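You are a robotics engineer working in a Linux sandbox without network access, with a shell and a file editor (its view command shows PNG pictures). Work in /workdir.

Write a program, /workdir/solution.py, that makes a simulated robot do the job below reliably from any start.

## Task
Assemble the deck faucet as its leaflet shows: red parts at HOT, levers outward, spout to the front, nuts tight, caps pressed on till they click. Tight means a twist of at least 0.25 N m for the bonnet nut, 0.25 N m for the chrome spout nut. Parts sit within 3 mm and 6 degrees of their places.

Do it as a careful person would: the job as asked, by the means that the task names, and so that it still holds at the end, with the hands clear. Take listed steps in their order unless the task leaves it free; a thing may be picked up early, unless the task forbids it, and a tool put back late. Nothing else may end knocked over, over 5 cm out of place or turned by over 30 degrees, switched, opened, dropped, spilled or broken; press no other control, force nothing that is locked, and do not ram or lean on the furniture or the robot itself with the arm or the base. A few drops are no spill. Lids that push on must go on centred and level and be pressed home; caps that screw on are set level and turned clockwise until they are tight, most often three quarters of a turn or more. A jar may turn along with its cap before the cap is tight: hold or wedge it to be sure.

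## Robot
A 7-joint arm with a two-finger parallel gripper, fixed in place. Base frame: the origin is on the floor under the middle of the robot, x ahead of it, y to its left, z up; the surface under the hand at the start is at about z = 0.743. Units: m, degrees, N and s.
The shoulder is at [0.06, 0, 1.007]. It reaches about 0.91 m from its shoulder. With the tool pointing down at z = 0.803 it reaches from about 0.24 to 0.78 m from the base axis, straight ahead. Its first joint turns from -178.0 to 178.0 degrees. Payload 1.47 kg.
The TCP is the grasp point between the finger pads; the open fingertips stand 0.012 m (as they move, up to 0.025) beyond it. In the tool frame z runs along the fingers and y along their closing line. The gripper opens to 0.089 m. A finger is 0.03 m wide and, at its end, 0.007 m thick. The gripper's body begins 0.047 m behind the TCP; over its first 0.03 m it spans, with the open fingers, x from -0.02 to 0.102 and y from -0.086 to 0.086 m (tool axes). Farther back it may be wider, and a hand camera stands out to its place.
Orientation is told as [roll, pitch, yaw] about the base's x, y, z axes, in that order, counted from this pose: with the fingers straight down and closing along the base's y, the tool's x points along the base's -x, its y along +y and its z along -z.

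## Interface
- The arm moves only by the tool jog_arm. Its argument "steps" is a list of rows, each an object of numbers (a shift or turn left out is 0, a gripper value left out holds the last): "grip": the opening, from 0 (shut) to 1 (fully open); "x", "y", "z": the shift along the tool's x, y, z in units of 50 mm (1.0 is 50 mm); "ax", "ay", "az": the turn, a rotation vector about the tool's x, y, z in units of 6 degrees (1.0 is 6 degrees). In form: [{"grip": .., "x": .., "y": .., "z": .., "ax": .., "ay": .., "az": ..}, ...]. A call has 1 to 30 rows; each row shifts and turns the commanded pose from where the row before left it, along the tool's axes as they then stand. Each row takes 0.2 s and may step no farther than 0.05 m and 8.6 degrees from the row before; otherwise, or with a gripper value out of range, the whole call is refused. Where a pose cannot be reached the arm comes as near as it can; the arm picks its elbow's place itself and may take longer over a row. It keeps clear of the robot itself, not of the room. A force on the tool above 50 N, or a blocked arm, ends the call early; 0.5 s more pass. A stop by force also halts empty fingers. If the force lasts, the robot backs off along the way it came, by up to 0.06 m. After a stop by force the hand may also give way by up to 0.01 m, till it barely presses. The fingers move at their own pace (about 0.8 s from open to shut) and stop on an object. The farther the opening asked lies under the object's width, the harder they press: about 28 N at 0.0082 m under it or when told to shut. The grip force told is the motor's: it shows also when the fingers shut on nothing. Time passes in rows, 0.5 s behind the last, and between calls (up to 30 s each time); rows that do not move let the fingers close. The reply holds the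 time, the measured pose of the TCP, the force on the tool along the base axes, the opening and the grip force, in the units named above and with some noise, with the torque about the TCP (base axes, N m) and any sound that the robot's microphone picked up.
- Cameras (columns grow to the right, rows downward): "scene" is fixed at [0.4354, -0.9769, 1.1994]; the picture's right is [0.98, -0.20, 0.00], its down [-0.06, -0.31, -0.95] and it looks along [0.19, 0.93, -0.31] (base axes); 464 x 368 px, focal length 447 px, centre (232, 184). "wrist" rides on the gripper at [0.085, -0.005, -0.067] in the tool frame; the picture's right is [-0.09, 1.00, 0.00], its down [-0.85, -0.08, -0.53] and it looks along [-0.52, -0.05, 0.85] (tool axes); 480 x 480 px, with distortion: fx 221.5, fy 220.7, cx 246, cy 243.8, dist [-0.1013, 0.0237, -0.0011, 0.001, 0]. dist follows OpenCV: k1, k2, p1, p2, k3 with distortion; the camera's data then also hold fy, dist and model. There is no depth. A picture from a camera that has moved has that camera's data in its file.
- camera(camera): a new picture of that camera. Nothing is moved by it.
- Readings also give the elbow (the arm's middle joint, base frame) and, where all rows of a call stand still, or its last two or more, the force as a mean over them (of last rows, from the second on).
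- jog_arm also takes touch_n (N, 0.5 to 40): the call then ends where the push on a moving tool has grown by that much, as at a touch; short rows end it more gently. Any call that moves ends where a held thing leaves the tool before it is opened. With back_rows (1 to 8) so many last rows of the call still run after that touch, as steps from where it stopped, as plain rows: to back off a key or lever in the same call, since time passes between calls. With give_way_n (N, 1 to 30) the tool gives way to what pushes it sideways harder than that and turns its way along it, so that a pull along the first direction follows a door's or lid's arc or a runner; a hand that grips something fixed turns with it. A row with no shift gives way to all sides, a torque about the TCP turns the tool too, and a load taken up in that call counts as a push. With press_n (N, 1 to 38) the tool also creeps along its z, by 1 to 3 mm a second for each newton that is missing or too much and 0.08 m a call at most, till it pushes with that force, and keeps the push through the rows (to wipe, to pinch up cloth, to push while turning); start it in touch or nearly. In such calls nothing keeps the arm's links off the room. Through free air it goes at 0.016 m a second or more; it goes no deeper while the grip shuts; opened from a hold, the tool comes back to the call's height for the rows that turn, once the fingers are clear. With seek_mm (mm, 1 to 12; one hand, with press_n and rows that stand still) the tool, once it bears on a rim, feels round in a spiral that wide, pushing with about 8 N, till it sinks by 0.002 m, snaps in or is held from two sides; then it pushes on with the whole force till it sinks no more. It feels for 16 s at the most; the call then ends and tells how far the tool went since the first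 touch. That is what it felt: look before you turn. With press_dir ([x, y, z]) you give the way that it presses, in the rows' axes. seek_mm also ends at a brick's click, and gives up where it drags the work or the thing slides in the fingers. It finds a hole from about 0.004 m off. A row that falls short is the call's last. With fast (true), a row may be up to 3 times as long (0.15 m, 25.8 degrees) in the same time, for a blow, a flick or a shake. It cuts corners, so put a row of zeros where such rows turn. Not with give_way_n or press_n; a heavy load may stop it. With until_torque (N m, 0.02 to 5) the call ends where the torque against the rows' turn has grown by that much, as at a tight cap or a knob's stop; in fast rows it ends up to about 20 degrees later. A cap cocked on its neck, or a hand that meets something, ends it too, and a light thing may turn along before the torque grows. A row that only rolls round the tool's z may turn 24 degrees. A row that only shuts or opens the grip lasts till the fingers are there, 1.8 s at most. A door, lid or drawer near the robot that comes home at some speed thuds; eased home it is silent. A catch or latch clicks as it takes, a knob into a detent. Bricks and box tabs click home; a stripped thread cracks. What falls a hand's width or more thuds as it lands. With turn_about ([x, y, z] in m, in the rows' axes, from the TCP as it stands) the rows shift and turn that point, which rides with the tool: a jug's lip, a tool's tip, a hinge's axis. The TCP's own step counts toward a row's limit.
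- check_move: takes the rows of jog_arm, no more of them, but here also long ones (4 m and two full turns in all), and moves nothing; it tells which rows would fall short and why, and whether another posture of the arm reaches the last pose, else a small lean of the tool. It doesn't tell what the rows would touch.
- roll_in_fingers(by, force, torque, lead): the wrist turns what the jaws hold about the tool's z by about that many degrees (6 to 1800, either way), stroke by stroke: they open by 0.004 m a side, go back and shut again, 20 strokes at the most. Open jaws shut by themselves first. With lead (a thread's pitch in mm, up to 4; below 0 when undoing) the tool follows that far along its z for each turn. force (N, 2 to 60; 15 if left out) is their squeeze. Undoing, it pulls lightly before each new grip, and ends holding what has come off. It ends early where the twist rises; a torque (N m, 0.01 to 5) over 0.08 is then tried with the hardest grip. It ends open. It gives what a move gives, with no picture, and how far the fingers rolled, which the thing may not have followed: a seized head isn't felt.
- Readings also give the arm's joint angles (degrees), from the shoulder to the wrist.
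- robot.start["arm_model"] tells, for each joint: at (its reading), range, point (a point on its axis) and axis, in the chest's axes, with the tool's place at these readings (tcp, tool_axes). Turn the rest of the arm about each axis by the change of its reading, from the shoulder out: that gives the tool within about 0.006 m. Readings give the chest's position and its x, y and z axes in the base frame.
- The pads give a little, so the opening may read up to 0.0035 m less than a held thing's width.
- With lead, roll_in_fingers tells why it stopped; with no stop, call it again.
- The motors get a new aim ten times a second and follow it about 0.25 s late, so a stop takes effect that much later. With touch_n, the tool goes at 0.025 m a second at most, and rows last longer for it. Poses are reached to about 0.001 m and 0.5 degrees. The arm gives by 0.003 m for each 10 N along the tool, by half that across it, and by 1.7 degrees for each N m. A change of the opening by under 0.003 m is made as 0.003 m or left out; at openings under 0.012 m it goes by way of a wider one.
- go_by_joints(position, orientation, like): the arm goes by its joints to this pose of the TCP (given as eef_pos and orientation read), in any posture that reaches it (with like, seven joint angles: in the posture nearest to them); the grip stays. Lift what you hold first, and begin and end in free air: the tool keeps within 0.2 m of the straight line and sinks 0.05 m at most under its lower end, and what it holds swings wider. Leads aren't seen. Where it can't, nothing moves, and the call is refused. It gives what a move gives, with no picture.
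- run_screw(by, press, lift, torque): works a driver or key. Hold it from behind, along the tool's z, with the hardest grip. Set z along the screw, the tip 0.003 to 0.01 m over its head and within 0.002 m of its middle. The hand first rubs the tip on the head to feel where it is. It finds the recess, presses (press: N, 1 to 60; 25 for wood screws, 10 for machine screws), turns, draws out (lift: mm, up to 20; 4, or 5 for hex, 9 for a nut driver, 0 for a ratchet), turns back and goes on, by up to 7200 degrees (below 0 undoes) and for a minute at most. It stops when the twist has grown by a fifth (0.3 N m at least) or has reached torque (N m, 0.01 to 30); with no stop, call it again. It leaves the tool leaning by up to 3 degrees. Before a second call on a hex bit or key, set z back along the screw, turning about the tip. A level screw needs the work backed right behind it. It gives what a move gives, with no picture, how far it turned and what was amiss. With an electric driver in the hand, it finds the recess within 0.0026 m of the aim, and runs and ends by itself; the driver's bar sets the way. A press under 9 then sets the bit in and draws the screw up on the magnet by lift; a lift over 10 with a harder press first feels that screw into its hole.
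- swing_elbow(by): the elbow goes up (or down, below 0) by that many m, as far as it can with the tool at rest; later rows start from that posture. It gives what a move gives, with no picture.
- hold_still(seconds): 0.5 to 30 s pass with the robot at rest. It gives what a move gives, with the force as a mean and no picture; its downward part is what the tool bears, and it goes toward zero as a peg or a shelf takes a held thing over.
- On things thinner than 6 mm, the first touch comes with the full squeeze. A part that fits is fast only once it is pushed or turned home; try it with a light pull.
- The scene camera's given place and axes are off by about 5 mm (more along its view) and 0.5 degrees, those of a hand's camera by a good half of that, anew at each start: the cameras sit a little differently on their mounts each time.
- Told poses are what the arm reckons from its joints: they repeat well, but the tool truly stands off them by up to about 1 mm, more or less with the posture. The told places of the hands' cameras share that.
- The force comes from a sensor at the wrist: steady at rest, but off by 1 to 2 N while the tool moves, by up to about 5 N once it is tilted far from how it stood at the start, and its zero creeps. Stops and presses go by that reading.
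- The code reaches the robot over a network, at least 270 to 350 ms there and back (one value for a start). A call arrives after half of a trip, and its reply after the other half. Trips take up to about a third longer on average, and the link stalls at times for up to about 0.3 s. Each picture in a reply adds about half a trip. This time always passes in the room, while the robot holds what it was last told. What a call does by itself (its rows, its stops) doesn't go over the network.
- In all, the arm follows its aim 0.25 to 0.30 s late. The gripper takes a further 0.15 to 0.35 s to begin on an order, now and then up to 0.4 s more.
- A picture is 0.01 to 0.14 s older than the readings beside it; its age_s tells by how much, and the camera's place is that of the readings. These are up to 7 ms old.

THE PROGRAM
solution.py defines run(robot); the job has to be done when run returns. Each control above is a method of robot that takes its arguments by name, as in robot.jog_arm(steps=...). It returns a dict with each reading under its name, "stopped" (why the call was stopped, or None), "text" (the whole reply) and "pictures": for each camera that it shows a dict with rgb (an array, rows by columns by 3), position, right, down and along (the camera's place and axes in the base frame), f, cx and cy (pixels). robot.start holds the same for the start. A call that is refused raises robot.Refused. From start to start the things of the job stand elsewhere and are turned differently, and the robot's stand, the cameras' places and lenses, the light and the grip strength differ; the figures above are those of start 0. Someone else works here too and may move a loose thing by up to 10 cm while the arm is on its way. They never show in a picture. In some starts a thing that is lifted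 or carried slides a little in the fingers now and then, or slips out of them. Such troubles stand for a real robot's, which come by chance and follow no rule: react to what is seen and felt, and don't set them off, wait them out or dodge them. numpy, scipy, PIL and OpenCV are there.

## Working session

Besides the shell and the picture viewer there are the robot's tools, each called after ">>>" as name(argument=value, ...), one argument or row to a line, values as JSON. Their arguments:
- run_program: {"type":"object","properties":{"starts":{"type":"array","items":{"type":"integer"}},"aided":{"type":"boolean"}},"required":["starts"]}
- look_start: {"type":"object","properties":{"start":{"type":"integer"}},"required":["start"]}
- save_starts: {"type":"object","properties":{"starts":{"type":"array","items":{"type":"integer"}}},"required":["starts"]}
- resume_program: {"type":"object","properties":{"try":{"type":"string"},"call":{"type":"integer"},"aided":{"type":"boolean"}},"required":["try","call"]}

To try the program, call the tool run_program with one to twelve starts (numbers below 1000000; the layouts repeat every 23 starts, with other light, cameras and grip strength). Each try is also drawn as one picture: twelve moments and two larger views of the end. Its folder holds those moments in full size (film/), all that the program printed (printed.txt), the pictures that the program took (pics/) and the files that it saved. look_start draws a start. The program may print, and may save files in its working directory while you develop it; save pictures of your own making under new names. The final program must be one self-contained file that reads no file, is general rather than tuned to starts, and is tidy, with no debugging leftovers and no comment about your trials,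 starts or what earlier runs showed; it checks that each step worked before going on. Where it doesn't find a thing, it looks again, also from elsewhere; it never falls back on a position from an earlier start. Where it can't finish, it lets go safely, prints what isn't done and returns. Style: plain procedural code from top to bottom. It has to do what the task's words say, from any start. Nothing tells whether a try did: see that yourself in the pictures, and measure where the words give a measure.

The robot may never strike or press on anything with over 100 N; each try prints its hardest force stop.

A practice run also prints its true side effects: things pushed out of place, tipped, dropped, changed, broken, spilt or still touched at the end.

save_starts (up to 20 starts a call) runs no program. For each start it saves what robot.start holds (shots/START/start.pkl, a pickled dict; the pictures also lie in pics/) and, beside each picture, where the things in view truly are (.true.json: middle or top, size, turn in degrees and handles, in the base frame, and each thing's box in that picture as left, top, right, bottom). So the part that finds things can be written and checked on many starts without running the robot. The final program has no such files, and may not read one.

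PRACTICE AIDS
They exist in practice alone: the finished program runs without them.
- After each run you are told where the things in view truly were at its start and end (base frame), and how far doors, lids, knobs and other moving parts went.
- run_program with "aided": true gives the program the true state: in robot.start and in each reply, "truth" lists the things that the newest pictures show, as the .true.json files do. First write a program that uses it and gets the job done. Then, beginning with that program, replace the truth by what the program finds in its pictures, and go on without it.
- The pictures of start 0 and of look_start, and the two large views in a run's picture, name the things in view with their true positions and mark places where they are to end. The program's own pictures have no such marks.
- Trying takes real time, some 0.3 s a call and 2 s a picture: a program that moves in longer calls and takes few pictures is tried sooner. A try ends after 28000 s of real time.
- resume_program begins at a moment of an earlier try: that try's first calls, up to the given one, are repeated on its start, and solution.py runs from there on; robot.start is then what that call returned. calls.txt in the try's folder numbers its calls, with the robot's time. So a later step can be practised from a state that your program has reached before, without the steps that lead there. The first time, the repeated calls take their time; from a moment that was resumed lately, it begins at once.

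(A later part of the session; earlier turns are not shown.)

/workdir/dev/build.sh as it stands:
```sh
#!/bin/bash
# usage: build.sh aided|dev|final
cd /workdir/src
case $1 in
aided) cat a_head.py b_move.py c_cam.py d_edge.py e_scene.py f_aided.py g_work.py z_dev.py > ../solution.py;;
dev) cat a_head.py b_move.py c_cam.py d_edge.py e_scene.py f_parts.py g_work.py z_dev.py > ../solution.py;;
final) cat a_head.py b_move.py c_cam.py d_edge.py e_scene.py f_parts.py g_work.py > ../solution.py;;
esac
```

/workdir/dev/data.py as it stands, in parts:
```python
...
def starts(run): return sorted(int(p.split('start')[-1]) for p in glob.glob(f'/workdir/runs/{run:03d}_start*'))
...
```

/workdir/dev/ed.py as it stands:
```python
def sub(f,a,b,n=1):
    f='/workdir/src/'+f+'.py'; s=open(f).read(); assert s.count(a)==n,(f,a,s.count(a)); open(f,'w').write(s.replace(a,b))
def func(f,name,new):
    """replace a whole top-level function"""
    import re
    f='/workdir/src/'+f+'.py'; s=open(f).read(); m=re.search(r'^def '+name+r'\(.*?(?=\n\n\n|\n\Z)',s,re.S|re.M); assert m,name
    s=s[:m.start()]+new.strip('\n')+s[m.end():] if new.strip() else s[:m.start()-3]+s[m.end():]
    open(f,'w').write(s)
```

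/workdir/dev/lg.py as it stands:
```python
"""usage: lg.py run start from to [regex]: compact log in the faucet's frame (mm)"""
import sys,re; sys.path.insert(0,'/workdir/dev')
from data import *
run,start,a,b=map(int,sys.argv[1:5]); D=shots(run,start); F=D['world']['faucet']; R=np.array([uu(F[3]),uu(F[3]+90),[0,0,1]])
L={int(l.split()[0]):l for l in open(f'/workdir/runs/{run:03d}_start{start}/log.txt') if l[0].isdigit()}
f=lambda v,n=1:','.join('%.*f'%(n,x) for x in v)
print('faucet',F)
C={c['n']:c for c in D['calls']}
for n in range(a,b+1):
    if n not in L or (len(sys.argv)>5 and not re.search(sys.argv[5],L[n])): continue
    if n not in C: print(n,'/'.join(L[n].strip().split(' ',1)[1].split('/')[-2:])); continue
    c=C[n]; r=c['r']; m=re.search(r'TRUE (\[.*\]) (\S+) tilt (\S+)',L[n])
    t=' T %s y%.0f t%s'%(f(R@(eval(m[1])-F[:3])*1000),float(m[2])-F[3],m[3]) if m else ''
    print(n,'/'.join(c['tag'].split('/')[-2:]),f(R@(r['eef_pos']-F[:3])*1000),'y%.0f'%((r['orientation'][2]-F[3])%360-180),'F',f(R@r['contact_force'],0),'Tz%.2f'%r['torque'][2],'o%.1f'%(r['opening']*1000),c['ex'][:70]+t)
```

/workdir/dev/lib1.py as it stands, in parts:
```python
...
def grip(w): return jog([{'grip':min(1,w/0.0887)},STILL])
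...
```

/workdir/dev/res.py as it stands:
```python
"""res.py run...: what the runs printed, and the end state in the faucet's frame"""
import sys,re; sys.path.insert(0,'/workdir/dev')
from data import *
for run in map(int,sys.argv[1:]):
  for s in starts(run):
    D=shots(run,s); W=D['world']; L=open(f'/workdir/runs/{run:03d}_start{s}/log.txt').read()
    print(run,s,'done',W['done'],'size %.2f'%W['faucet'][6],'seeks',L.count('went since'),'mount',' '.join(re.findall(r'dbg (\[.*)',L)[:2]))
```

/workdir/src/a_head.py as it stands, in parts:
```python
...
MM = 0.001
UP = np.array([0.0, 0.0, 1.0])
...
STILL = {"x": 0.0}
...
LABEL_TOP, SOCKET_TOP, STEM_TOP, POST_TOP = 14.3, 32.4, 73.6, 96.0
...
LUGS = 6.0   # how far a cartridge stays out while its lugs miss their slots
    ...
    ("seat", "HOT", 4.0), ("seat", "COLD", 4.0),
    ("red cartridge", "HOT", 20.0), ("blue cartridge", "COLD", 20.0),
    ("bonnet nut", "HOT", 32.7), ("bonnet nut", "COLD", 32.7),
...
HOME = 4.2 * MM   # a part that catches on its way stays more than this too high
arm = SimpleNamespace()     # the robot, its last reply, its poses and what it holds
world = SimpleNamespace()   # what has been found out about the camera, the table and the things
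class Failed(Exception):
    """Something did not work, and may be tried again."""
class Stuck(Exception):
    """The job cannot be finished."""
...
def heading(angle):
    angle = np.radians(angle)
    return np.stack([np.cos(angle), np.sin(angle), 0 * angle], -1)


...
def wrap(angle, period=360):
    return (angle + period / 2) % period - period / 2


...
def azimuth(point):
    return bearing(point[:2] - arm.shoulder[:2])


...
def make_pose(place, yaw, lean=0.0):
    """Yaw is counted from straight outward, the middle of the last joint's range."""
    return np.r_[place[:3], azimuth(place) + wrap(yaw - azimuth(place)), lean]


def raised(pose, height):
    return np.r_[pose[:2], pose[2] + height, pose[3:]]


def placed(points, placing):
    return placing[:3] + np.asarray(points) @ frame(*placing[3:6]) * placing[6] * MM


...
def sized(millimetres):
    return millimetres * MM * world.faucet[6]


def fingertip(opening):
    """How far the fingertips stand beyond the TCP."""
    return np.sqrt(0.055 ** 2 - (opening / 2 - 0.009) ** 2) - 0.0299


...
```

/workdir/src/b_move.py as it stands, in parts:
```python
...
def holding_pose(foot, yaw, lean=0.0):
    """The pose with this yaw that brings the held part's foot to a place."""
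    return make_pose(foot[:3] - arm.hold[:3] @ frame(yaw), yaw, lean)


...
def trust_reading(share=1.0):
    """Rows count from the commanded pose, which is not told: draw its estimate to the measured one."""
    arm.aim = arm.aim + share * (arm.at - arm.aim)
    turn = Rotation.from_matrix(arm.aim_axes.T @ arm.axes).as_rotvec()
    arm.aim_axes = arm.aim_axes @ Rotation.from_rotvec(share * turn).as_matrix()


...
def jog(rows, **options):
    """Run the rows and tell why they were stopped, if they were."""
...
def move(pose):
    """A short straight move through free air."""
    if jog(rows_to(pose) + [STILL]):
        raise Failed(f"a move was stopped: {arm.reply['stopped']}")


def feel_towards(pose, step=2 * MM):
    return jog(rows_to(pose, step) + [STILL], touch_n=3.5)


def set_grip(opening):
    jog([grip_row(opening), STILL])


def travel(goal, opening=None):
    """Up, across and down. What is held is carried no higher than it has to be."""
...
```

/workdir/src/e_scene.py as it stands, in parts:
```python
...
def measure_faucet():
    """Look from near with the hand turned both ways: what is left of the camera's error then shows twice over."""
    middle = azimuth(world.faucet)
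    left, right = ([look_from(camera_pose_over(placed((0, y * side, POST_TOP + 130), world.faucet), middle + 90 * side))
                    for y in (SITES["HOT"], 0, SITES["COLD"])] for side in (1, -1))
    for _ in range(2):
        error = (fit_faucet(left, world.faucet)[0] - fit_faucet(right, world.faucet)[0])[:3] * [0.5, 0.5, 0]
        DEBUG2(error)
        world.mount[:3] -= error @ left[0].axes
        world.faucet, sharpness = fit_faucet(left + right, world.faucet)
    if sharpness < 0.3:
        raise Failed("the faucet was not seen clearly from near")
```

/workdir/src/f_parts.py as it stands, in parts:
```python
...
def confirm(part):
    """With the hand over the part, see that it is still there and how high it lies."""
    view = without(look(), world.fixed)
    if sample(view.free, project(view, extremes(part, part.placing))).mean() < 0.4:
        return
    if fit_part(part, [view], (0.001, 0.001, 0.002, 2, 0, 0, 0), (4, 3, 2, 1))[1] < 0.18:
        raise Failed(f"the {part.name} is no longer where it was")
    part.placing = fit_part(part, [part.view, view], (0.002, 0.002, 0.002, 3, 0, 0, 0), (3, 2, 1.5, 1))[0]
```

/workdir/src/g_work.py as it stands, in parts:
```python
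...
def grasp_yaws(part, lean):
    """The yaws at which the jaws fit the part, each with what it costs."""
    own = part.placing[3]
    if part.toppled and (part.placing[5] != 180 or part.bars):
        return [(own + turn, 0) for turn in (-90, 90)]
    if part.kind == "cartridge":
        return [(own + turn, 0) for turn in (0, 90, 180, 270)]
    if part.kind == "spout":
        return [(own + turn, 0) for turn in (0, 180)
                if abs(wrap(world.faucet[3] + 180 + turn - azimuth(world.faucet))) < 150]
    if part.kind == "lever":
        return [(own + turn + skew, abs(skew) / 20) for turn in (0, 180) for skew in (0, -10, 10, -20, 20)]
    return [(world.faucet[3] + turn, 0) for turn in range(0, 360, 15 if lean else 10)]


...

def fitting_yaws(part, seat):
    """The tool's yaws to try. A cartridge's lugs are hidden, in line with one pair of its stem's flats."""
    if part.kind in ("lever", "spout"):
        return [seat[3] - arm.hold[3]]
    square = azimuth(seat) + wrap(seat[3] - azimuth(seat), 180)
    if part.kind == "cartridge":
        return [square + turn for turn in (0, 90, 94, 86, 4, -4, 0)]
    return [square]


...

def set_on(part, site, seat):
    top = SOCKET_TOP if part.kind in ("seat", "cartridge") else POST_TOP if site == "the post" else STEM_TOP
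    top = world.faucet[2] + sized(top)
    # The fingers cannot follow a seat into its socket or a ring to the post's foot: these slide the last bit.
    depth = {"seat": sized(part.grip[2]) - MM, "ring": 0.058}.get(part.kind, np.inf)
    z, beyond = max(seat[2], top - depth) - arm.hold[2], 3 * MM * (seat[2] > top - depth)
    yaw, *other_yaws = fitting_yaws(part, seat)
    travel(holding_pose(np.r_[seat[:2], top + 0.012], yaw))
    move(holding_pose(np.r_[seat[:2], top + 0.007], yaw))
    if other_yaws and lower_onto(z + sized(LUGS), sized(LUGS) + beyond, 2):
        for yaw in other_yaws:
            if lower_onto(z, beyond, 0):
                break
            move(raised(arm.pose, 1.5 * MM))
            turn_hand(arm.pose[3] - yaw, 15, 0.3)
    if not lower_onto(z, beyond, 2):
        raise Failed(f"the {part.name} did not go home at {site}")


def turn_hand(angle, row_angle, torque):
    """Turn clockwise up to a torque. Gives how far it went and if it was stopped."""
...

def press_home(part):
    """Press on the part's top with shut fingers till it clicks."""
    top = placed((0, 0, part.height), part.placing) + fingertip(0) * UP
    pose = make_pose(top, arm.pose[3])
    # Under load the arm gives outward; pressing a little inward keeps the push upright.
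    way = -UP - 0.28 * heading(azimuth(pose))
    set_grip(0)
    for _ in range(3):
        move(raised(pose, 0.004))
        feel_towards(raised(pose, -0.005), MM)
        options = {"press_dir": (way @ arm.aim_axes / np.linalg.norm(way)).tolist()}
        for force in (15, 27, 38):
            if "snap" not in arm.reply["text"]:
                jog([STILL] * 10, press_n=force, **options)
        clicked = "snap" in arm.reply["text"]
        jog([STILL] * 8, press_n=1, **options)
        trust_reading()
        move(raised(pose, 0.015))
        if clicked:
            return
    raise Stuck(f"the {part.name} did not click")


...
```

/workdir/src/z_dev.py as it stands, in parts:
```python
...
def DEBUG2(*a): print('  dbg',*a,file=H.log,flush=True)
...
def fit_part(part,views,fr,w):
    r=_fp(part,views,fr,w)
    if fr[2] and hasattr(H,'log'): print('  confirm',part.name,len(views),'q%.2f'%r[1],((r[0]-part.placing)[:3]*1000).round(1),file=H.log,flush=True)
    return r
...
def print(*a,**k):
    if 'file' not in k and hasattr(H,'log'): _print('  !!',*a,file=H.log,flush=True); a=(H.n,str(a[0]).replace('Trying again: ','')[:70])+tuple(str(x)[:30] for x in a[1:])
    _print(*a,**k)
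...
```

>>> run_program(
  starts=[1,3,22,5],
  aided=true,
)

```text
start 1: the program ran to its end; ended at 1362 s after 583 calls; force stops 0; side effects: none; picture: runs/022_start1/film.png
truly, at the start (base frame, m): rubber valve seat middle [0.524, -0.353, 0.747], turned -82.0 degrees; red valve cartridge middle [0.726, 0.041, 0.765], turned -71.0 degrees; chrome valve cover middle [0.676, -0.041, 0.755], turned -103.0 degrees; faucet lever middle [0.672, 0.115, 0.747], turned 2.0 degrees; white bearing ring middle [0.51, -0.007, 0.744], turned -71.0 degrees; rubber valve seat middle [0.436, -0.347, 0.747], turned -137.0 degrees; blue valve cartridge middle [0.616, -0.41, 0.765], turned -174.0 degrees; chrome valve cover middle [0.527, -0.474, 0.755], turned -107.0 degrees; faucet lever middle [0.604, -0.635, 0.747], turned -27.0 degrees; white bearing ring middle [0.463, -0.125, 0.744], turned -113.0 degrees; swing spout middle [0.513, -0.198, 0.774], turned -15.0 degrees; red index button middle [0.403, -0.415, 0.746], turned -95.0 degrees; bonnet nut middle [0.569, -0.419, 0.747], turned -110.0 degrees; blue index button middle [0.558, 0.024, 0.746], turned -78.0 degrees; chrome spout nut middle [0.817, 0.032, 0.745], turned -77.0 degrees; black dome cap middle [0.675, -0.453, 0.747], turned -111.0 degrees
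truly, at the end (base frame, m): chrome valve cover middle [0.654, -0.137, 0.83], turned -112.0 degrees; faucet lever middle [0.66, -0.113, 0.855], turned 75.0 degrees; chrome valve cover middle [0.604, -0.326, 0.83], turned -77.0 degrees; faucet lever middle [0.596, -0.349, 0.855], turned -107.0 degrees; white bearing ring middle [0.628, -0.231, 0.826], turned -115.0 degrees; swing spout middle [0.568, -0.215, 0.853], turned -105.0 degrees; red index button middle [0.654, -0.137, 0.869], turned -55.0 degrees; blue index button middle [0.603, -0.325, 0.869], turned -98.0 degrees; chrome spout nut middle [0.628, -0.231, 0.876], turned -18.0 degrees; black dome cap middle [0.628, -0.231, 0.89], turned -90.0 degrees; faucet leaflet middle [0.849, -0.259, 0.87], turned -106.0 degrees

start 3: the program ran to its end; ended at 1687 s after 645 calls; force stops 0; side effects: none; picture: runs/022_start3/film.png
truly, at the start (base frame, m): rubber valve seat middle [0.573, -0.048, 0.747], turned -125.0 degrees; red valve cartridge middle [0.538, -0.434, 0.767], turned -74.0 degrees; chrome valve cover middle [0.705, 0.015, 0.756], turned -67.0 degrees; faucet lever middle [0.599, 0.253, 0.747], turned -32.0 degrees; white bearing ring middle [0.47, -0.021, 0.743], turned -101.0 degrees; rubber valve seat middle [0.569, -0.331, 0.747], turned -70.0 degrees; blue valve cartridge middle [0.654, 0.07, 0.767], turned -139.0 degrees; chrome valve cover middle [0.772, -0.426, 0.756], turned -108.0 degrees; faucet lever middle [0.724, -0.541, 0.747], turned -26.0 degrees; white bearing ring middle [0.524, 0.087, 0.743], turned -78.0 degrees; swing spout middle [0.514, -0.148, 0.776], turned -8.0 degrees; bonnet nut middle [0.389, -0.331, 0.746], turned -67.0 degrees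; red index button middle [0.62, 0.01, 0.745], turned -71.0 degrees; bonnet nut middle [0.554, -0.485, 0.746], turned -125.0 degrees; blue index button middle [0.457, -0.282, 0.745], turned -101.0 degrees; chrome spout nut middle [0.748, 0.12, 0.745], turned -130.0 degrees
truly, at the end (base frame, m): red valve cartridge middle [0.648, -0.061, 0.855], turned -7.0 degrees; chrome valve cover middle [0.647, -0.061, 0.837], turned -73.0 degrees; faucet lever middle [0.673, 0.249, 0.747], turned 110.0 degrees; white bearing ring middle [0.47, -0.021, 0.743], turned -101.0 degrees; blue valve cartridge middle [0.616, -0.275, 0.855], turned 175.0 degrees; chrome valve cover middle [0.615, -0.275, 0.837], turned -86.0 degrees; faucet lever middle [0.447, -0.568, 0.747], turned -43.0 degrees; white bearing ring middle [0.524, 0.087, 0.743], turned -78.0 degrees; swing spout middle [0.514, -0.148, 0.776], turned -8.0 degrees; red index button middle [0.6, 0.151, 0.745], turned -58.0 degrees; blue index button middle [0.457, -0.282, 0.745], turned -101.0 degrees; chrome spout nut middle [0.748, 0.12, 0.745], turned -130.0 degrees; black power lead middle [0.657, 0.336, 0.744]
213 the red cartridge did not go home at HOT.
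257 the red cartridge did not go home at HOT.
301 the red cartridge did not go home at HOT.
412 the bonnet nut is not where it was.
510 the lever did not go home at HOT.
532 the lever did not go home at HOT.
553 the lever did not go home at HOT.
574 the lever did not go home at HOT.
596 the lever did not go home at HOT.
617 the lever did not go home at HOT.
639 the lever did not go home at HOT.
639 Stopped: it failed too often. Not done: lever at HOT, lever at COLD, r

start 22: the program ran to its end; ended at 368 s after 156 calls; force stops 0; side effects: none; picture: runs/022_start22/film.png
truly, at the start (base frame, m): rubber valve seat middle [0.611, 0.1, 0.745], turned -77.0 degrees; red valve cartridge middle [0.635, -0.309, 0.763], turned -99.0 degrees; chrome valve cover middle [0.726, 0.067, 0.752], turned -81.0 degrees; faucet lever middle [0.599, 0.246, 0.745], turned -11.0 degrees; white bearing ring middle [0.601, -0.004, 0.741], turned -109.0 degrees; rubber valve seat middle [0.442, -0.292, 0.745], turned -64.0 degrees; blue valve cartridge middle [0.671, 0.086, 0.763], turned -106.0 degrees; chrome valve cover middle [0.709, -0.439, 0.752], turned -121.0 degrees; faucet lever middle [0.73, -0.535, 0.745], turned 35.0 degrees; white bearing ring middle [0.446, -0.2, 0.741], turned -88.0 degrees; swing spout middle [0.531, -0.133, 0.772], turned -6.0 degrees; bonnet nut middle [0.737, -0.006, 0.744], turned -111.0 degrees; red index button middle [0.553, -0.443, 0.743], turned -68.0 degrees; bonnet nut middle [0.59, -0.501, 0.744], turned -100.0 degrees; blue index button middle [0.672, 0.145, 0.743], turned -96.0 degrees; chrome spout nut middle [0.756, 0.135, 0.743], turned -57.0 degrees
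truly, at the end (base frame, m): rubber valve seat middle [0.611, 0.1, 0.745], turned -77.0 degrees; red valve cartridge middle [0.449, -0.402, 0.763], turned -118.0 degrees; chrome valve cover middle [0.726, 0.067, 0.752], turned -81.0 degrees; faucet lever middle [0.599, 0.246, 0.745], turned -11.0 degrees; white bearing ring middle [0.494, 0.077, 0.741], turned -98.0 degrees; rubber valve seat middle [0.442, -0.292, 0.745], turned -64.0 degrees; blue valve cartridge middle [0.671, 0.086, 0.763], turned -106.0 degrees; chrome valve cover middle [0.348, -0.459, 0.752], turned -145.0 degrees; faucet lever middle [0.73, -0.535, 0.745], turned 35.0 degrees; white bearing ring middle [0.446, -0.2, 0.741], turned -88.0 degrees; swing spout middle [0.531, -0.133, 0.772], turned -6.0 degrees; bonnet nut middle [0.737, -0.006, 0.744], turned -111.0 degrees; red index button middle [0.553, -0.443, 0.743], turned -68.0 degrees; bonnet nut middle [0.449, -0.534, 0.744], turned -110.0 degrees; blue index button middle [0.672, 0.145, 0.743], turned -96.0 degrees; chrome spout nut middle [0.756, 0.135, 0.743], turned -57.0 degrees
136 the hand cannot get at the lever.
139 the hand cannot get at the lever.
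142 the hand cannot get at the lever.
145 the hand cannot get at the lever.
148 the hand cannot get at the lever.
151 the hand cannot get at the lever.
154 the hand cannot get at the lever.
154 Stopped: it failed too often. Not done: seat at HOT, seat at COLD, red

start 5: the program ran to its end; ended at 1746 s after 681 calls; force stops 0; side effects: none; picture: runs/022_start5/film.png
truly, at the start (base frame, m): rubber valve seat middle [0.501, 0.026, 0.748], turned -92.0 degrees; red valve cartridge middle [0.625, -0.367, 0.767], turned -74.0 degrees; chrome valve cover middle [0.734, 0.037, 0.756], turned -97.0 degrees; faucet lever middle [0.782, 0.216, 0.748], turned -10.0 degrees; white bearing ring middle [0.58, -0.031, 0.744], turned -92.0 degrees; rubber valve seat middle [0.572, -0.3, 0.748], turned -119.0 degrees; blue valve cartridge middle [0.65, 0.118, 0.767], turned -126.0 degrees; chrome valve cover middle [0.672, -0.46, 0.756], turned -141.0 degrees; faucet lever middle [0.619, -0.626, 0.748], turned 17.0 degrees; white bearing ring middle [0.467, -0.254, 0.744], turned -76.0 degrees; swing spout middle [0.521, -0.162, 0.775], turned -16.0 degrees; bonnet nut middle [0.678, 0.018, 0.747], turned -114.0 degrees; red index button middle [0.481, -0.406, 0.746], turned -74.0 degrees; bonnet nut middle [0.586, -0.421, 0.747], turned -83.0 degrees; blue index button middle [0.47, 0.081, 0.746], turned -138.0 degrees; chrome spout nut middle [0.755, 0.162, 0.746], turned -83.0 degrees
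truly, at the end (base frame, m): red valve cartridge middle [0.662, -0.081, 0.847], turned -97.0 degrees; chrome valve cover middle [0.734, 0.037, 0.756], turned -97.0 degrees; faucet lever middle [0.461, 0.191, 0.748], turned 0.0 degrees; white bearing ring middle [0.58, -0.031, 0.744], turned -92.0 degrees; blue valve cartridge middle [0.635, -0.283, 0.853], turned 173.0 degrees; chrome valve cover middle [0.33, -0.491, 0.756], turned -165.0 degrees; faucet lever middle [0.289, -0.363, 0.748], turned 11.0 degrees; white bearing ring middle [0.467, -0.254, 0.744], turned -76.0 degrees; swing spout middle [0.521, -0.162, 0.775], turned -16.0 degrees; bonnet nut middle [0.662, -0.081, 0.836], turned 120.0 degrees; red index button middle [0.481, -0.406, 0.746], turned -74.0 degrees; bonnet nut middle [0.554, -0.412, 0.747], turned -49.0 degrees; blue index button middle [0.47, 0.081, 0.746], turned -138.0 degrees; chrome spout nut middle [0.65, 0.249, 0.746], turned -73.0 degrees; black dome cap middle [0.362, -0.265, 0.748], turned -133.0 degrees
348 the bonnet nut does not get tight.
410 the bonnet nut does not get tight.
424 the bonnet nut slipped out of the fingers.
526 the bonnet nut does not get tight.
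592 the bonnet nut does not get tight.
613 the bonnet nut did not go home at COLD.
675 the bonnet nut does not get tight.
675 Stopped: it failed too often. Not done: bonnet nut at COLD, cover at H
677 the bonnet nut slipped out of the fingers.
```

```bash
cd /workdir && python3 dev/res.py 22
```

```text
22 1 done 17 size 0.96 seeks 3 mount [ 0.0007 -0.0005 -0.    ] [ 0. -0. -0.]
22 3 done 8 size 1.07 seeks 27 mount [ 0.0006 -0.0001 -0.    ] [ 0.  0. -0.]
22 5 done 5 size 1.01 seeks 4 mount [-0.0001 -0.0005 -0.    ] [-0. -0. -0.]
22 22 done 0 size 0.99 seeks 0 mount [0.0001 0.     0.    ] [-0. -0.  0.]
```

```bash
cd /workdir && sed -i "s/c\['ex'\]\[:70\]/c['ex'].replace('the tool went since the first touch','went').replace('stopped in row','row')[:90]/" dev/lg.py; python3 dev/lg.py 22 3 180 213 'set_on|close_on' | cut -c1-170; grep -n "let_go/set_grip.*cartridge" runs/022_start5/log.txt | cut -c1-60
```

```text
faucet [ 0.6321 -0.1681  0.799  -8.5269  0.      0.      1.0685]
182 close_on/set_grip -53.8,-277.8,-2.1 y-66 F -0,-0,-0 Tz0.01 o9.6  T -53.6,-276.9,-32.0 y-65 t0
184 set_on/travel -1.1,108.2,106.6 y-0 F -0,-0,-1 Tz0.00 o9.6  T -1.2,108.1,77.0 y1 t0
185 set_on/move -0.5,108.1,101.2 y-0 F 0,0,-1 Tz0.01 o9.6  T -1.2,108.1,72.0 y1 t0
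186 sink/feel_towards -0.1,108.1,91.2 y-0 F 1,-0,-1 Tz0.01 o9.6 row 8: touch T -0.2,108.2,61.0 y1 t0
187 sink/feel_towards 0.1,108.1,90.9 y-0 F 1,-0,-1 Tz0.01 o9.6 row 3: touch T -0.2,108.2,61.0 y1 t0
188 sink/feel_towards 0.3,108.0,90.2 y-0 F 1,-0,-1 Tz0.00 o9.6 row 4: touch T -0.2,108.2,60.0 y1 t0
189 set_on/move -0.0,107.9,90.3 y-0 F 1,-0,-4 Tz0.02 o9.6  T -0.2,108.2,61.0 y1 t0
190 set_on/turn_hand -0.3,108.0,91.7 y90 F 0,-0,-1 Tz0.03 o9.6  T -0.2,108.2,62.0 y91 t0
191 sink/feel_towards 0.1,108.1,91.1 y90 F 1,-0,-2 Tz0.01 o9.6 row 3: touch T -0.2,108.2,61.0 y91 t0
192 set_on/move 0.1,108.1,91.2 y90 F 1,-0,-5 Tz0.00 o9.6  T -0.2,108.2,61.0 y91 t0
193 set_on/turn_hand 0.1,108.0,93.8 y94 F -0,-0,-1 Tz0.01 o9.6  T -0.2,108.2,64.0 y95 t0
194 sink/feel_towards -0.1,107.9,90.8 y94 F 1,-0,-2 Tz0.02 o9.6 row 4: touch T -0.2,108.2,61.0 y95 t0
195 sink/feel_towards -0.1,107.9,90.8 y94 F -0,-0,-0 Tz0.02 o9.6 row 3: touch T -0.2,108.2,61.0 y95 t0
196 set_on/move -0.2,107.8,90.8 y94 F 1,-0,-4 Tz0.01 o9.6  T -0.2,108.2,61.0 y95 t0
197 set_on/turn_hand -0.2,108.1,92.0 y86 F -1,-0,-1 Tz0.00 o9.6  T -0.2,108.2,62.0 y86 t0
198 sink/feel_towards -0.1,108.2,91.6 y86 F 0,-0,-1 Tz0.01 o9.6 row 3: touch T -0.2,108.2,62.0 y86 t0
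199 set_on/move -0.2,108.1,91.8 y86 F 0,0,-4 Tz0.01 o9.6  T -0.2,108.2,62.0 y86 t0
200 set_on/turn_hand -0.5,107.9,93.7 y4 F -0,0,-1 Tz0.01 o9.6  T -0.2,108.2,64.0 y5 t0
201 sink/feel_towards -0.0,107.9,90.9 y4 F 1,-0,-2 Tz0.01 o9.6 row 4: touch T -0.2,108.2,61.0 y5 t0
202 sink/feel_towards 0.2,107.9,90.5 y4 F 1,-0,-1 Tz0.00 o9.6 row 4: touch T -0.2,108.2,61.0 y5 t0
203 set_on/move -0.2,107.7,90.6 y4 F 1,0,-5 Tz0.01 o9.6  T -0.2,108.2,61.0 y5 t0
204 set_on/turn_hand 0.0,107.6,91.7 y-4 F -0,-0,-2 Tz0.02 o9.6  T -0.2,108.2,62.0 y-4 t0
205 sink/feel_towards 0.1,107.6,91.4 y-4 F 1,-0,-1 Tz0.00 o9.6 row 3: touch T -0.2,108.2,62.0 y-4 t0
206 set_on/move -0.1,108.0,91.5 y-4 F 0,1,-4 Tz0.01 o9.6  T -0.2,108.2,62.0 y-4 t1
207 set_on/turn_hand -0.0,107.9,93.2 y0 F -0,-0,-1 Tz0.01 o9.6  T -0.2,108.2,63.0 y1 t0
208 sink/feel_towards 0.3,107.8,91.1 y0 F 1,0,-1 Tz0.00 o9.6 row 4: touch T -0.2,108.2,61.0 y1 t0
209 sink/feel_towards 0.1,108.1,90.5 y0 F 1,0,-1 Tz0.01 o9.6 row 4: touch T -0.2,108.2,61.0 y1 t0
210 set_on/lower_onto -1.8,107.4,86.4 y0 F -0,0,1 Tz0.00 o9.6 went: [-0.0021, -0.0003, -0.0033] | row 3: it sank and bears again, or is held from two si T -1.2,108.1,57.0
211 sink/feel_towards -1.7,107.5,86.4 y0 F 0,-0,0 Tz0.01 o9.6 row 3: touch T -1.2,108.1,57.0 y1 t2
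212 set_on/lower_onto -1.5,106.5,85.7 y1 F 3,3,5 Tz-0.04 o9.6 went: [-0.0002, -0.0011, -0.0005] T -1.0,107.1,57.0 y1 t2
213 sink/feel_towards -1.4,106.4,85.7 y0 F 0,-0,0 Tz0.02 o9.6 row 3: touch T -1.0,107.1,57.0 y1 t2
134:108 275.1 bring_within_reach/set_aside/let_go/set_grip r
262:212 518.5 fit/let_go/set_grip red cartridge [0.6626, -0.
307:254 617.2 fit/let_go/set_grip blue cartridge [0.6328, -0
```

```bash
cd /workdir && python3 dev/lg.py 22 5 204 255 'set_on|let_go' | cut -c1-150 | sed 's/sink.feel_towards/sink/; s/set_on.//' | awk 'NR<=14 || NR>34'; grep -n "fit/let_go/set_grip.*cartridge" runs/022_start1/log.txt | cut -c1-60;  python3 dev/lg.py 22 3 330 375 'lower_onto |let_go/set' | cut -c1-190
```

```text
faucet [ 0.6493 -0.1799  0.8005 -7.3965  0.      0.      1.0069]
207 travel -0.1,101.8,102.1 y-0 F 0,-0,-1 Tz0.00 o9.2  T -0.2,99.8,72.5 y-90 t0
208 move -0.6,101.8,97.7 y0 F 0,0,-1 Tz0.00 o9.2  T -1.2,99.6,67.5 y-90 t0
209 sink 0.3,101.2,76.8 y0 F 0,0,2 Tz0.01 o9.2  T -0.2,99.8,46.5 y-90 t0
210 sink 0.0,101.1,76.8 y-0 F 3,0,2 Tz0.01 o9.2  T -0.2,99.8,46.5 y-90 t0
211 sink 0.2,101.1,76.7 y-0 F 1,0,0 Tz0.00 o9.2 row 2: touch T -0.2,99.8,46.5 y-90 t0
212 let_go/set_grip 0.2,101.1,76.8 y-0 F -0,-0,-0 Tz0.00 o29.3  T -0.2,99.8,46.5 y-90 t0
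213 let_go/move -0.1,101.4,112.3 y-0 F 0,0,-0 Tz-0.01 o29.3  T -0.2,99.8,46.5 y-90 t0
222 travel -0.1,-101.5,101.9 y0 F 0,1,-1 Tz-0.01 o9.2  T -1.1,-103.0,71.5 y179 t0
223 move 0.4,-101.3,99.0 y0 F 0,-0,-1 Tz0.00 o9.2  T -1.1,-103.0,68.5 y179 t0
224 sink 0.7,-101.9,88.4 y0 F 1,-0,-1 Tz-0.01 o9.2 row 8: touch T -1.0,-104.0,57.5 y179 t0
225 sink 0.8,-101.9,88.3 y0 F 0,-0,-0 Tz-0.01 o9.2 row 3: touch T 0.0,-103.9,57.5 y179 t0
226 sink 0.8,-102.0,88.1 y0 F 0,-0,-0 Tz0.00 o9.2 row 3: touch T 0.0,-103.9,57.5 y179 t0
227 move 0.5,-102.0,88.2 y0 F 2,-2,-4 Tz0.00 o9.2  T -1.0,-104.0,57.5 y179 t0
248 sink 1.0,-101.9,88.2 y-0 F 1,-1,-2 Tz0.00 o9.2 row 4: touch T 0.0,-103.9,57.5 y179 t0
249 sink 1.1,-101.9,88.2 y-0 F 0,-0,-1 Tz0.00 o9.2 row 3: touch T 0.0,-103.9,57.5 y179 t0
250 lower_onto -2.8,-102.5,84.1 y1 F -3,0,1 Tz-0.02 o8.8 went: [-0.0039, -0.0001, -0.0035] | row 3: it sank and bears again, or is held from tw
251 sink -2.7,-102.3,84.1 y1 F 0,0,-0 Tz0.00 o8.8 row 3: touch T -2.9,-104.3,53.5 y180 t5
252 lower_onto -1.0,-101.6,82.5 y3 F 2,-2,5 Tz0.05 o8.8 went: [0.0015, 0.0005, -0.0015] T -1.1,-103.0,52.5 y183 t1
253 sink -1.1,-101.9,82.5 y3 F 3,-2,-2 Tz0.01 o8.8 row 3: touch T -1.0,-104.0,52.5 y182 t1
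254 let_go/set_grip -3.6,-100.8,82.5 y3 F 0,-0,-1 Tz0.00 o29.3  T -1.1,-103.0,52.5 y182 t1
255 let_go/move -3.5,-100.2,118.3 y3 F 0,0,-0 Tz0.00 o29.3  T -1.1,-103.0,52.5 y182 t1
288:238 560.3 fit/let_go/set_grip red cartridge [0.6528, -0.
330:277 630.1 fit/let_go/set_grip blue cartridge [0.6032, -0
faucet [ 0.6321 -0.1681  0.799  -8.5269  0.      0.      1.0685]
341 set_on/lower_onto -2.1,106.8,85.7 y-1 F -1,-1,0 Tz0.01 o9.6 went: [-0.0023, -0.0007, -0.0047] | row 3: it sank and bears again, or is held from two si T -1.0,107.1,57.0 y-0 t2
343 set_on/lower_onto 0.2,106.8,85.2 y-1 F -6,4,6 Tz-0.05 o9.6 went: [0.0018, -0.0003, -0.0005] T -0.0,107.3,56.0 y-1 t1
345 let_go/set_grip 0.0,107.1,85.2 y-2 F -1,-0,-1 Tz0.02 o29.6  T -0.0,107.3,56.0 y-2 t1
```

```bash
cd /workdir && python3 dev/lg.py 22 5 418 426 | cut -c1-170; python3 - <<'E'
exec(open('dev/ed.py').read())
sub('g_work','''        return [(own + turn + skew, abs(skew) / 20) for turn in (0, 180) for skew in (0, -10, 10, -20, 20)]
''','''        # Fingers that lean far only reach the hub's middle, so an arm that points away is not in their way.
        return [(own + turn + skew, abs(skew) / 20) for turn in (0, 180) for skew in range(-60, 61, 10)
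                if abs(skew) <= 20 or lean > 40 and (turn == 0 or abs(skew) <= 30)]
''')
sub('f_parts','(0.002, 0.002, 0.002, 3, 0, 0, 0), (3, 2, 1.5, 1))[0]','(0.002, 0.002, 0.003 * (part.kind == "spout"), 3, 0, 0, 0),\n                            (3, 2, 1.5, 1))[0]')
sub('z_dev','if fr[2] and hasattr','if (fr[2] or len(views)>1) and hasattr')
func('g_work','sink','''
def press(*forces):
    """Press down with these forces in turn, till something clicks, and ease off. Tells whether it clicked."""
    # Under load the arm gives outward; pressing a little inward keeps the push upright.
    way = -UP - 0.28 * heading(azimuth(arm.pose))
    way = (way @ arm.aim_axes / np.linalg.norm(way)).tolist()
    for force in forces:
        jog([STILL] * 9, press_n=force, press_dir=way)
        clicked = "snap" in arm.reply["text"]
        if clicked:
            break
    jog([STILL] * 7, press_n=1, press_dir=way)
    return clicked
''')
func('g_work','lower_onto','''
def lower_onto(z, beyond, slack=HOME):
    """Lower the hand to a height, pushing and feeling round where the held part sticks. Tells whether it got there."""
    for remedy in ({}, {"press_n": 9}, {"press_n": 8, "seek_mm": 3}, {"press_n": 9}, {"press_n": 8, "seek_mm": 4}):
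        if remedy:
            jog([STILL] * 6, **remedy)
        feel_towards(raised(arm.pose, z - beyond - arm.pose[2]))
        DEBUG2(arm.held.name, remedy, 'short %.1f' % ((arm.at[2] - z) / MM))
        if arm.at[2] < z + slack:
            return True
    return False


def key_in(z):
    """A cartridge's lugs are in line with one pair of its stem's flats: turn it till they sink into their slots."""
    square = arm.pose[3]
    for turn in (0, 90, 95, 85, 5, -5):
        before = arm.pose[3]
        if turn_hand(before - square - turn, 6, 0.13)[1]:
            turn_hand(arm.pose[3] - before, 6, 1.0)
            return lower_onto(z, 3 * MM, 2 * HOME)
        jog([STILL] * 6, press_n=9)
        jog([STILL] * 5, press_n=1)
        DEBUG2('key', turn, 'short %.1f' % ((arm.at[2] - z) / MM))
        if arm.at[2] < z + 2.5 * MM:
            return True
    return False
''')
func('g_work','fitting_yaws','')
func('g_work','set_on','''
def set_on(part, site, seat):
    top = SOCKET_TOP if part.kind in ("seat", "cartridge") else POST_TOP if site == "the post" else STEM_TOP
    top = world.faucet[2] + sized(top)
    # The fingers cannot follow a seat into its socket or a ring to the post's foot: these slide the last bit.
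    depth = {"seat": sized(part.grip[2]) - MM, "ring": 0.058}.get(part.kind, np.inf)
    z, beyond = max(seat[2], top - depth) - arm.hold[2], 3 * MM * (seat[2] > top - depth)
    yaw = azimuth(seat) + wrap(seat[3] - azimuth(seat), 180)
    if part.kind in ("lever", "spout"):
        yaw = seat[3] - arm.hold[3]
    travel(holding_pose(np.r_[seat[:2], top + 0.012], yaw))
    move(holding_pose(np.r_[seat[:2], top + 0.007], yaw))
    if part.kind == "cartridge":
        home = lower_onto(z, beyond, sized(LUGS + 2)) and key_in(z)
    else:
        home = lower_onto(z, beyond)
    if not home:
        raise Failed(f"the {part.name} did not go home at {site}")
''')
func('g_work','press_home','''
def press_home(part):
    """Press on the part's top with shut fingers till it clicks."""
    pose = make_pose(placed((0, 0, part.height), part.placing) + fingertip(0) * UP, arm.pose[3])
    set_grip(0)
    for _ in range(3):
        move(raised(pose, 0.004))
        feel_towards(raised(pose, -0.005), MM)
        clicked = press(15, 27, 38)
        trust_reading()
        move(raised(pose, 0.015))
        if clicked:
            return
    raise Stuck(f"the {part.name} did not click")
''')
sub('a_head','"HOT", 20.0), ("blue cartridge", "COLD", 20.0)','"HOT", 19.5), ("blue cartridge", "COLD", 19.5)')
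sub('e_scene','        DEBUG2(error)\n','')
E
dev/build.sh dev; python3 -c "import solution"
cat > dev/res.py <<'E'
"""res.py run...: summary of the runs"""
import sys,re; sys.path.insert(0,'/workdir/dev')
from data import *
S={}
for run in map(int,sys.argv[1:]):
  for s in starts(run):
    L=open(f'/workdir/runs/{run:03d}_start{s}/log.txt').read(); out=[]
    for n,r,v in re.findall(r'dbg (.*?) (\{.*\}|-?\d+) short (\S+)',L):
        if r=='{}': out.append(n.split()[0][:3]+n.split()[-1][:2]*(' ' in n)+' '+v)
        else: out[-1]+=('k' if n=='key' else 's' if 'seek' in r else 'p')+v
    print(run,s,', '.join(out))
E
```

```text
faucet [ 0.6493 -0.1799  0.8005 -7.3965  0.      0.      1.0069]
418 take/travel -145.5,-367.5,-9.6 y-50 F 0,-0,-0 Tz0.01 o51.9  T -147.1,-369.1,-53.5 y53 t0
419 take/confirm picture 65
420 take/move -145.4,-367.9,-17.3 y-50 F 0,-0,-0 Tz0.00 o51.9  T -147.1,-369.1,-53.5 y53 t0
421 take/feel_towards -145.5,-367.7,-33.7 y-50 F 0,-0,-0 Tz0.00 o51.9  T -147.1,-369.1,-53.5 y53 t0
422 close_on/set_grip -145.5,-367.7,-33.5 y-50 F 0,-0,-0 Tz0.00 o38.7  T -147.1,-369.1,-53.5 y53 t0
423 take/move -145.6,-368.5,-9.0 y-50 F 0,0,-1 Tz0.01 o38.7  T -146.9,-370.0,-28.5 y53 t0
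424 set_on/travel -9.4,-130.6,133.5 y-5 F 0,-0,0 Tz0.00 o0.0 row 16: the held thing left the tool T -8.2,-187.7,-53.5 y166 t180
425 back_off -9.5,-130.8,133.5 y-5 F 0,-0,-0 Tz0.00 o0.0 
426 look_from/travel -262.9,-364.2,300.1 y-53 F 0,-0,-0 Tz0.00 o88.9 
```

>>> run_program(
  starts=[3,22,5,6],
  aided=true,
)

```text
start 3: the program ran to its end; ended at 944 s after 380 calls; force stops 0; side effects: none; picture: runs/023_start3/film.png
truly, at the start (base frame, m): rubber valve seat middle [0.573, -0.048, 0.747], turned -125.0 degrees; red valve cartridge middle [0.538, -0.434, 0.767], turned -74.0 degrees; chrome valve cover middle [0.705, 0.015, 0.756], turned -67.0 degrees; faucet lever middle [0.599, 0.253, 0.747], turned -32.0 degrees; white bearing ring middle [0.47, -0.021, 0.743], turned -101.0 degrees; rubber valve seat middle [0.569, -0.331, 0.747], turned -70.0 degrees; blue valve cartridge middle [0.654, 0.07, 0.767], turned -139.0 degrees; chrome valve cover middle [0.772, -0.426, 0.756], turned -108.0 degrees; faucet lever middle [0.724, -0.541, 0.747], turned -26.0 degrees; white bearing ring middle [0.524, 0.087, 0.743], turned -78.0 degrees; swing spout middle [0.514, -0.148, 0.776], turned -8.0 degrees; bonnet nut middle [0.389, -0.331, 0.746], turned -67.0 degrees; red index button middle [0.62, 0.01, 0.745], turned -71.0 degrees; bonnet nut middle [0.554, -0.485, 0.746], turned -125.0 degrees; blue index button middle [0.457, -0.282, 0.745], turned -101.0 degrees; chrome spout nut middle [0.748, 0.12, 0.745], turned -130.0 degrees
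truly, at the end (base frame, m): chrome valve cover middle [0.649, -0.062, 0.833], turned -73.0 degrees; faucet lever middle [0.653, -0.033, 0.86], turned 81.0 degrees; white bearing ring middle [0.47, -0.021, 0.743], turned -101.0 degrees; blue valve cartridge middle [0.616, -0.275, 0.849], turned -100.0 degrees; chrome valve cover middle [0.617, -0.275, 0.833], turned -87.0 degrees; faucet lever middle [0.611, -0.302, 0.86], turned -100.0 degrees; white bearing ring middle [0.524, 0.087, 0.743], turned -78.0 degrees; swing spout middle [0.514, -0.148, 0.776], turned -8.0 degrees; red index button middle [0.648, -0.061, 0.876], turned -78.0 degrees; blue index button middle [0.457, -0.282, 0.745], turned -101.0 degrees; chrome spout nut middle [0.748, 0.12, 0.745], turned -130.0 degrees; black dome cap middle [0.605, -0.426, 0.747], turned -78.0 degrees; faucet leaflet middle [0.872, -0.146, 0.88], turned -95.0 degrees
378 Stopped: the red button did not click. Not done: red button at HOT, blue button

start 22: the program ran to its end; ended at 1090 s after 468 calls; force stops 0; side effects: none; picture: runs/023_start22/film.png
truly, at the start (base frame, m): rubber valve seat middle [0.611, 0.1, 0.745], turned -77.0 degrees; red valve cartridge middle [0.635, -0.309, 0.763], turned -99.0 degrees; chrome valve cover middle [0.726, 0.067, 0.752], turned -81.0 degrees; faucet lever middle [0.599, 0.246, 0.745], turned -11.0 degrees; white bearing ring middle [0.601, -0.004, 0.741], turned -109.0 degrees; rubber valve seat middle [0.442, -0.292, 0.745], turned -64.0 degrees; blue valve cartridge middle [0.671, 0.086, 0.763], turned -106.0 degrees; chrome valve cover middle [0.709, -0.439, 0.752], turned -121.0 degrees; faucet lever middle [0.73, -0.535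, 0.745], turned 35.0 degrees; white bearing ring middle [0.446, -0.2, 0.741], turned -88.0 degrees; swing spout middle [0.531, -0.133, 0.772], turned -6.0 degrees; bonnet nut middle [0.737, -0.006, 0.744], turned -111.0 degrees; red index button middle [0.553, -0.443, 0.743], turned -68.0 degrees; bonnet nut middle [0.59, -0.501, 0.744], turned -100.0 degrees; blue index button middle [0.672, 0.145, 0.743], turned -96.0 degrees; chrome spout nut middle [0.756, 0.135, 0.743], turned -57.0 degrees
truly, at the end (base frame, m): chrome valve cover middle [0.66, -0.047, 0.828], turned -102.0 degrees; faucet lever middle [0.663, -0.021, 0.853], turned 82.0 degrees; white bearing ring middle [0.494, 0.077, 0.741], turned -98.0 degrees; chrome valve cover middle [0.641, -0.246, 0.828], turned -100.0 degrees; faucet lever middle [0.637, -0.272, 0.853], turned -96.0 degrees; white bearing ring middle [0.446, -0.2, 0.741], turned -88.0 degrees; swing spout middle [0.531, -0.133, 0.772], turned -6.0 degrees; red index button middle [0.66, -0.047, 0.868], turned -27.0 degrees; blue index button middle [0.64, -0.246, 0.868], turned -116.0 degrees; chrome spout nut middle [0.756, 0.135, 0.743], turned -57.0 degrees; black dome cap middle [0.526, -0.313, 0.745], turned -107.0 degrees
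118 the cover slipped out of the fingers.
215 the red cartridge slipped out of the fingers.
466 Stopped: the blue button did not click. Not done: blue button at COLD, ring at t

start 5: the program ran to its end; ended at 1386 s after 572 calls; force stops 0; side effects: none; picture: runs/023_start5/film.png
truly, at the start (base frame, m): rubber valve seat middle [0.501, 0.026, 0.748], turned -92.0 degrees; red valve cartridge middle [0.625, -0.367, 0.767], turned -74.0 degrees; chrome valve cover middle [0.734, 0.037, 0.756], turned -97.0 degrees; faucet lever middle [0.782, 0.216, 0.748], turned -10.0 degrees; white bearing ring middle [0.58, -0.031, 0.744], turned -92.0 degrees; rubber valve seat middle [0.572, -0.3, 0.748], turned -119.0 degrees; blue valve cartridge middle [0.65, 0.118, 0.767], turned -126.0 degrees; chrome valve cover middle [0.672, -0.46, 0.756], turned -141.0 degrees; faucet lever middle [0.619, -0.626, 0.748], turned 17.0 degrees; white bearing ring middle [0.467, -0.254, 0.744], turned -76.0 degrees; swing spout middle [0.521, -0.162, 0.775], turned -16.0 degrees; bonnet nut middle [0.678, 0.018, 0.747], turned -114.0 degrees; red index button middle [0.481, -0.406, 0.746], turned -74.0 degrees; bonnet nut middle [0.586, -0.421, 0.747], turned -83.0 degrees; blue index button middle [0.47, 0.081, 0.746], turned -138.0 degrees; chrome spout nut middle [0.755, 0.162, 0.746], turned -83.0 degrees
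truly, at the end (base frame, m): chrome valve cover middle [0.662, -0.081, 0.832], turned -107.0 degrees; faucet lever middle [0.666, -0.055, 0.858], turned 82.0 degrees; white bearing ring middle [0.649, -0.182, 0.828], turned 127.0 degrees; chrome valve cover middle [0.636, -0.283, 0.832], turned -116.0 degrees; faucet lever middle [0.632, -0.309, 0.858], turned -98.0 degrees; white bearing ring middle [0.649, -0.182, 0.87], turned 41.0 degrees; swing spout middle [0.584, -0.172, 0.855], turned -99.0 degrees; red index button middle [0.662, -0.081, 0.873], turned -34.0 degrees; blue index button middle [0.636, -0.283, 0.873], turned -158.0 degrees; chrome spout nut middle [0.649, -0.182, 0.88], turned -166.0 degrees; black dome cap middle [0.649, -0.182, 0.895], turned -102.0 degrees; faucet leaflet middle [0.871, -0.208, 0.875], turned -101.0 degrees
149 the lever is no longer where it was.
152 the lever is not where it was.
208 the seat slipped out of the fingers.

start 6: the program ran to its end; ended at 1072 s after 459 calls; force stops 0; side effects: none; picture: runs/023_start6/film.png
truly, at the start (base frame, m): rubber valve seat middle [0.516, 0.264, 0.741], turned -83.0 degrees; red valve cartridge middle [0.567, 0.37, 0.76], turned -61.0 degrees; chrome valve cover middle [0.676, 0.269, 0.749], turned -62.0 degrees; faucet lever middle [0.529, 0.418, 0.741], turned 6.0 degrees; white bearing ring middle [0.595, 0.123, 0.737], turned -76.0 degrees; rubber valve seat middle [0.621, -0.214, 0.741], turned -64.0 degrees; blue valve cartridge middle [0.705, -0.155, 0.76], turned -108.0 degrees; chrome valve cover middle [0.878, -0.163, 0.749], turned -84.0 degrees; faucet lever middle [0.767, -0.329, 0.741], turned -10.0 degrees; white bearing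 ring middle [0.591, -0.099, 0.737], turned -60.0 degrees; swing spout middle [0.549, 0.048, 0.769], turned 13.0 degrees; bonnet nut middle [0.595, 0.295, 0.741], turned -87.0 degrees; red index button middle [0.484, -0.136, 0.739], turned -92.0 degrees; bonnet nut middle [0.73, -0.214, 0.741], turned -91.0 degrees; blue index button middle [0.43, 0.248, 0.739], turned -117.0 degrees; chrome spout nut middle [0.653, 0.389, 0.739], turned -69.0 degrees
truly, at the end (base frame, m): chrome valve cover middle [0.644, 0.173, 0.825], turned -102.0 degrees; faucet lever middle [0.639, 0.198, 0.851], turned 103.0 degrees; white bearing ring middle [0.667, 0.072, 0.864], turned -78.0 degrees; chrome valve cover middle [0.689, -0.027, 0.825], turned -56.0 degrees; faucet lever middle [0.695, -0.053, 0.851], turned -77.0 degrees; white bearing ring middle [0.666, 0.072, 0.821], turned -38.0 degrees; swing spout middle [0.601, 0.06, 0.849], turned -80.0 degrees; red index button middle [0.644, 0.172, 0.866], turned -62.0 degrees; blue index button middle [0.688, -0.027, 0.866], turned -136.0 degrees; chrome spout nut middle [0.666, 0.072, 0.874], turned 142.0 degrees; black dome cap middle [0.666, 0.072, 0.889], turned -100.0 degrees; faucet leaflet middle [0.879, 0.135, 0.865], turned -74.0 degrees
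```

```bash
cd /workdir && python3 dev/res.py 23
```

```text
23 3 sea -0.3, sea 0.1, redca 11.6p6.4k6.4k0.9, bluca 11.9p6.3k6.3k1.4, bonnu 0.2, bonnu 0.4, cov -0.3, cov -0.4, lev 0.1, lev 0.0, redbu 4.3p-1.8
23 5 sea 0.8, sea 0.1, redca 12.2p9.7s7.5k7.6k2.1, bluca 11.5p6.9k6.9k0.9, bonnu 0.6, bonnu 0.6, cov 0.1, cov -0.1, lev 13.3p12.4s-0.4, lev 0.4, redbu 0.4, blubu 0.7, rin -1.3, spo 2.7, rin 0.8, sponu -2.5, cap 1.0
23 6 sea 0.8, sea 6.9p-0.1, redca 12.2p1.0k1.0, bluca 9.1p0.8k0.8, bonnu 0.5, bonnu 0.6, cov 0.0, cov 0.4, lev 0.4, lev 13.3p0.6, redbu 0.6, blubu 0.4, rin -1.1, spo -0.8, rin 0.9, sponu -0.2, cap 0.9
23 22 sea 6.7p6.6s-0.0, sea -0.2, redca 11.2p4.3k4.1, redca 4.2, bluca 9.4p0.5k0.5, bonnu 2.4, bonnu 2.2, cov -0.3, cov 3.9, lev 12.8p0.0, lev 3.0, redbu 0.4, blubu 4.4p-1.5
```

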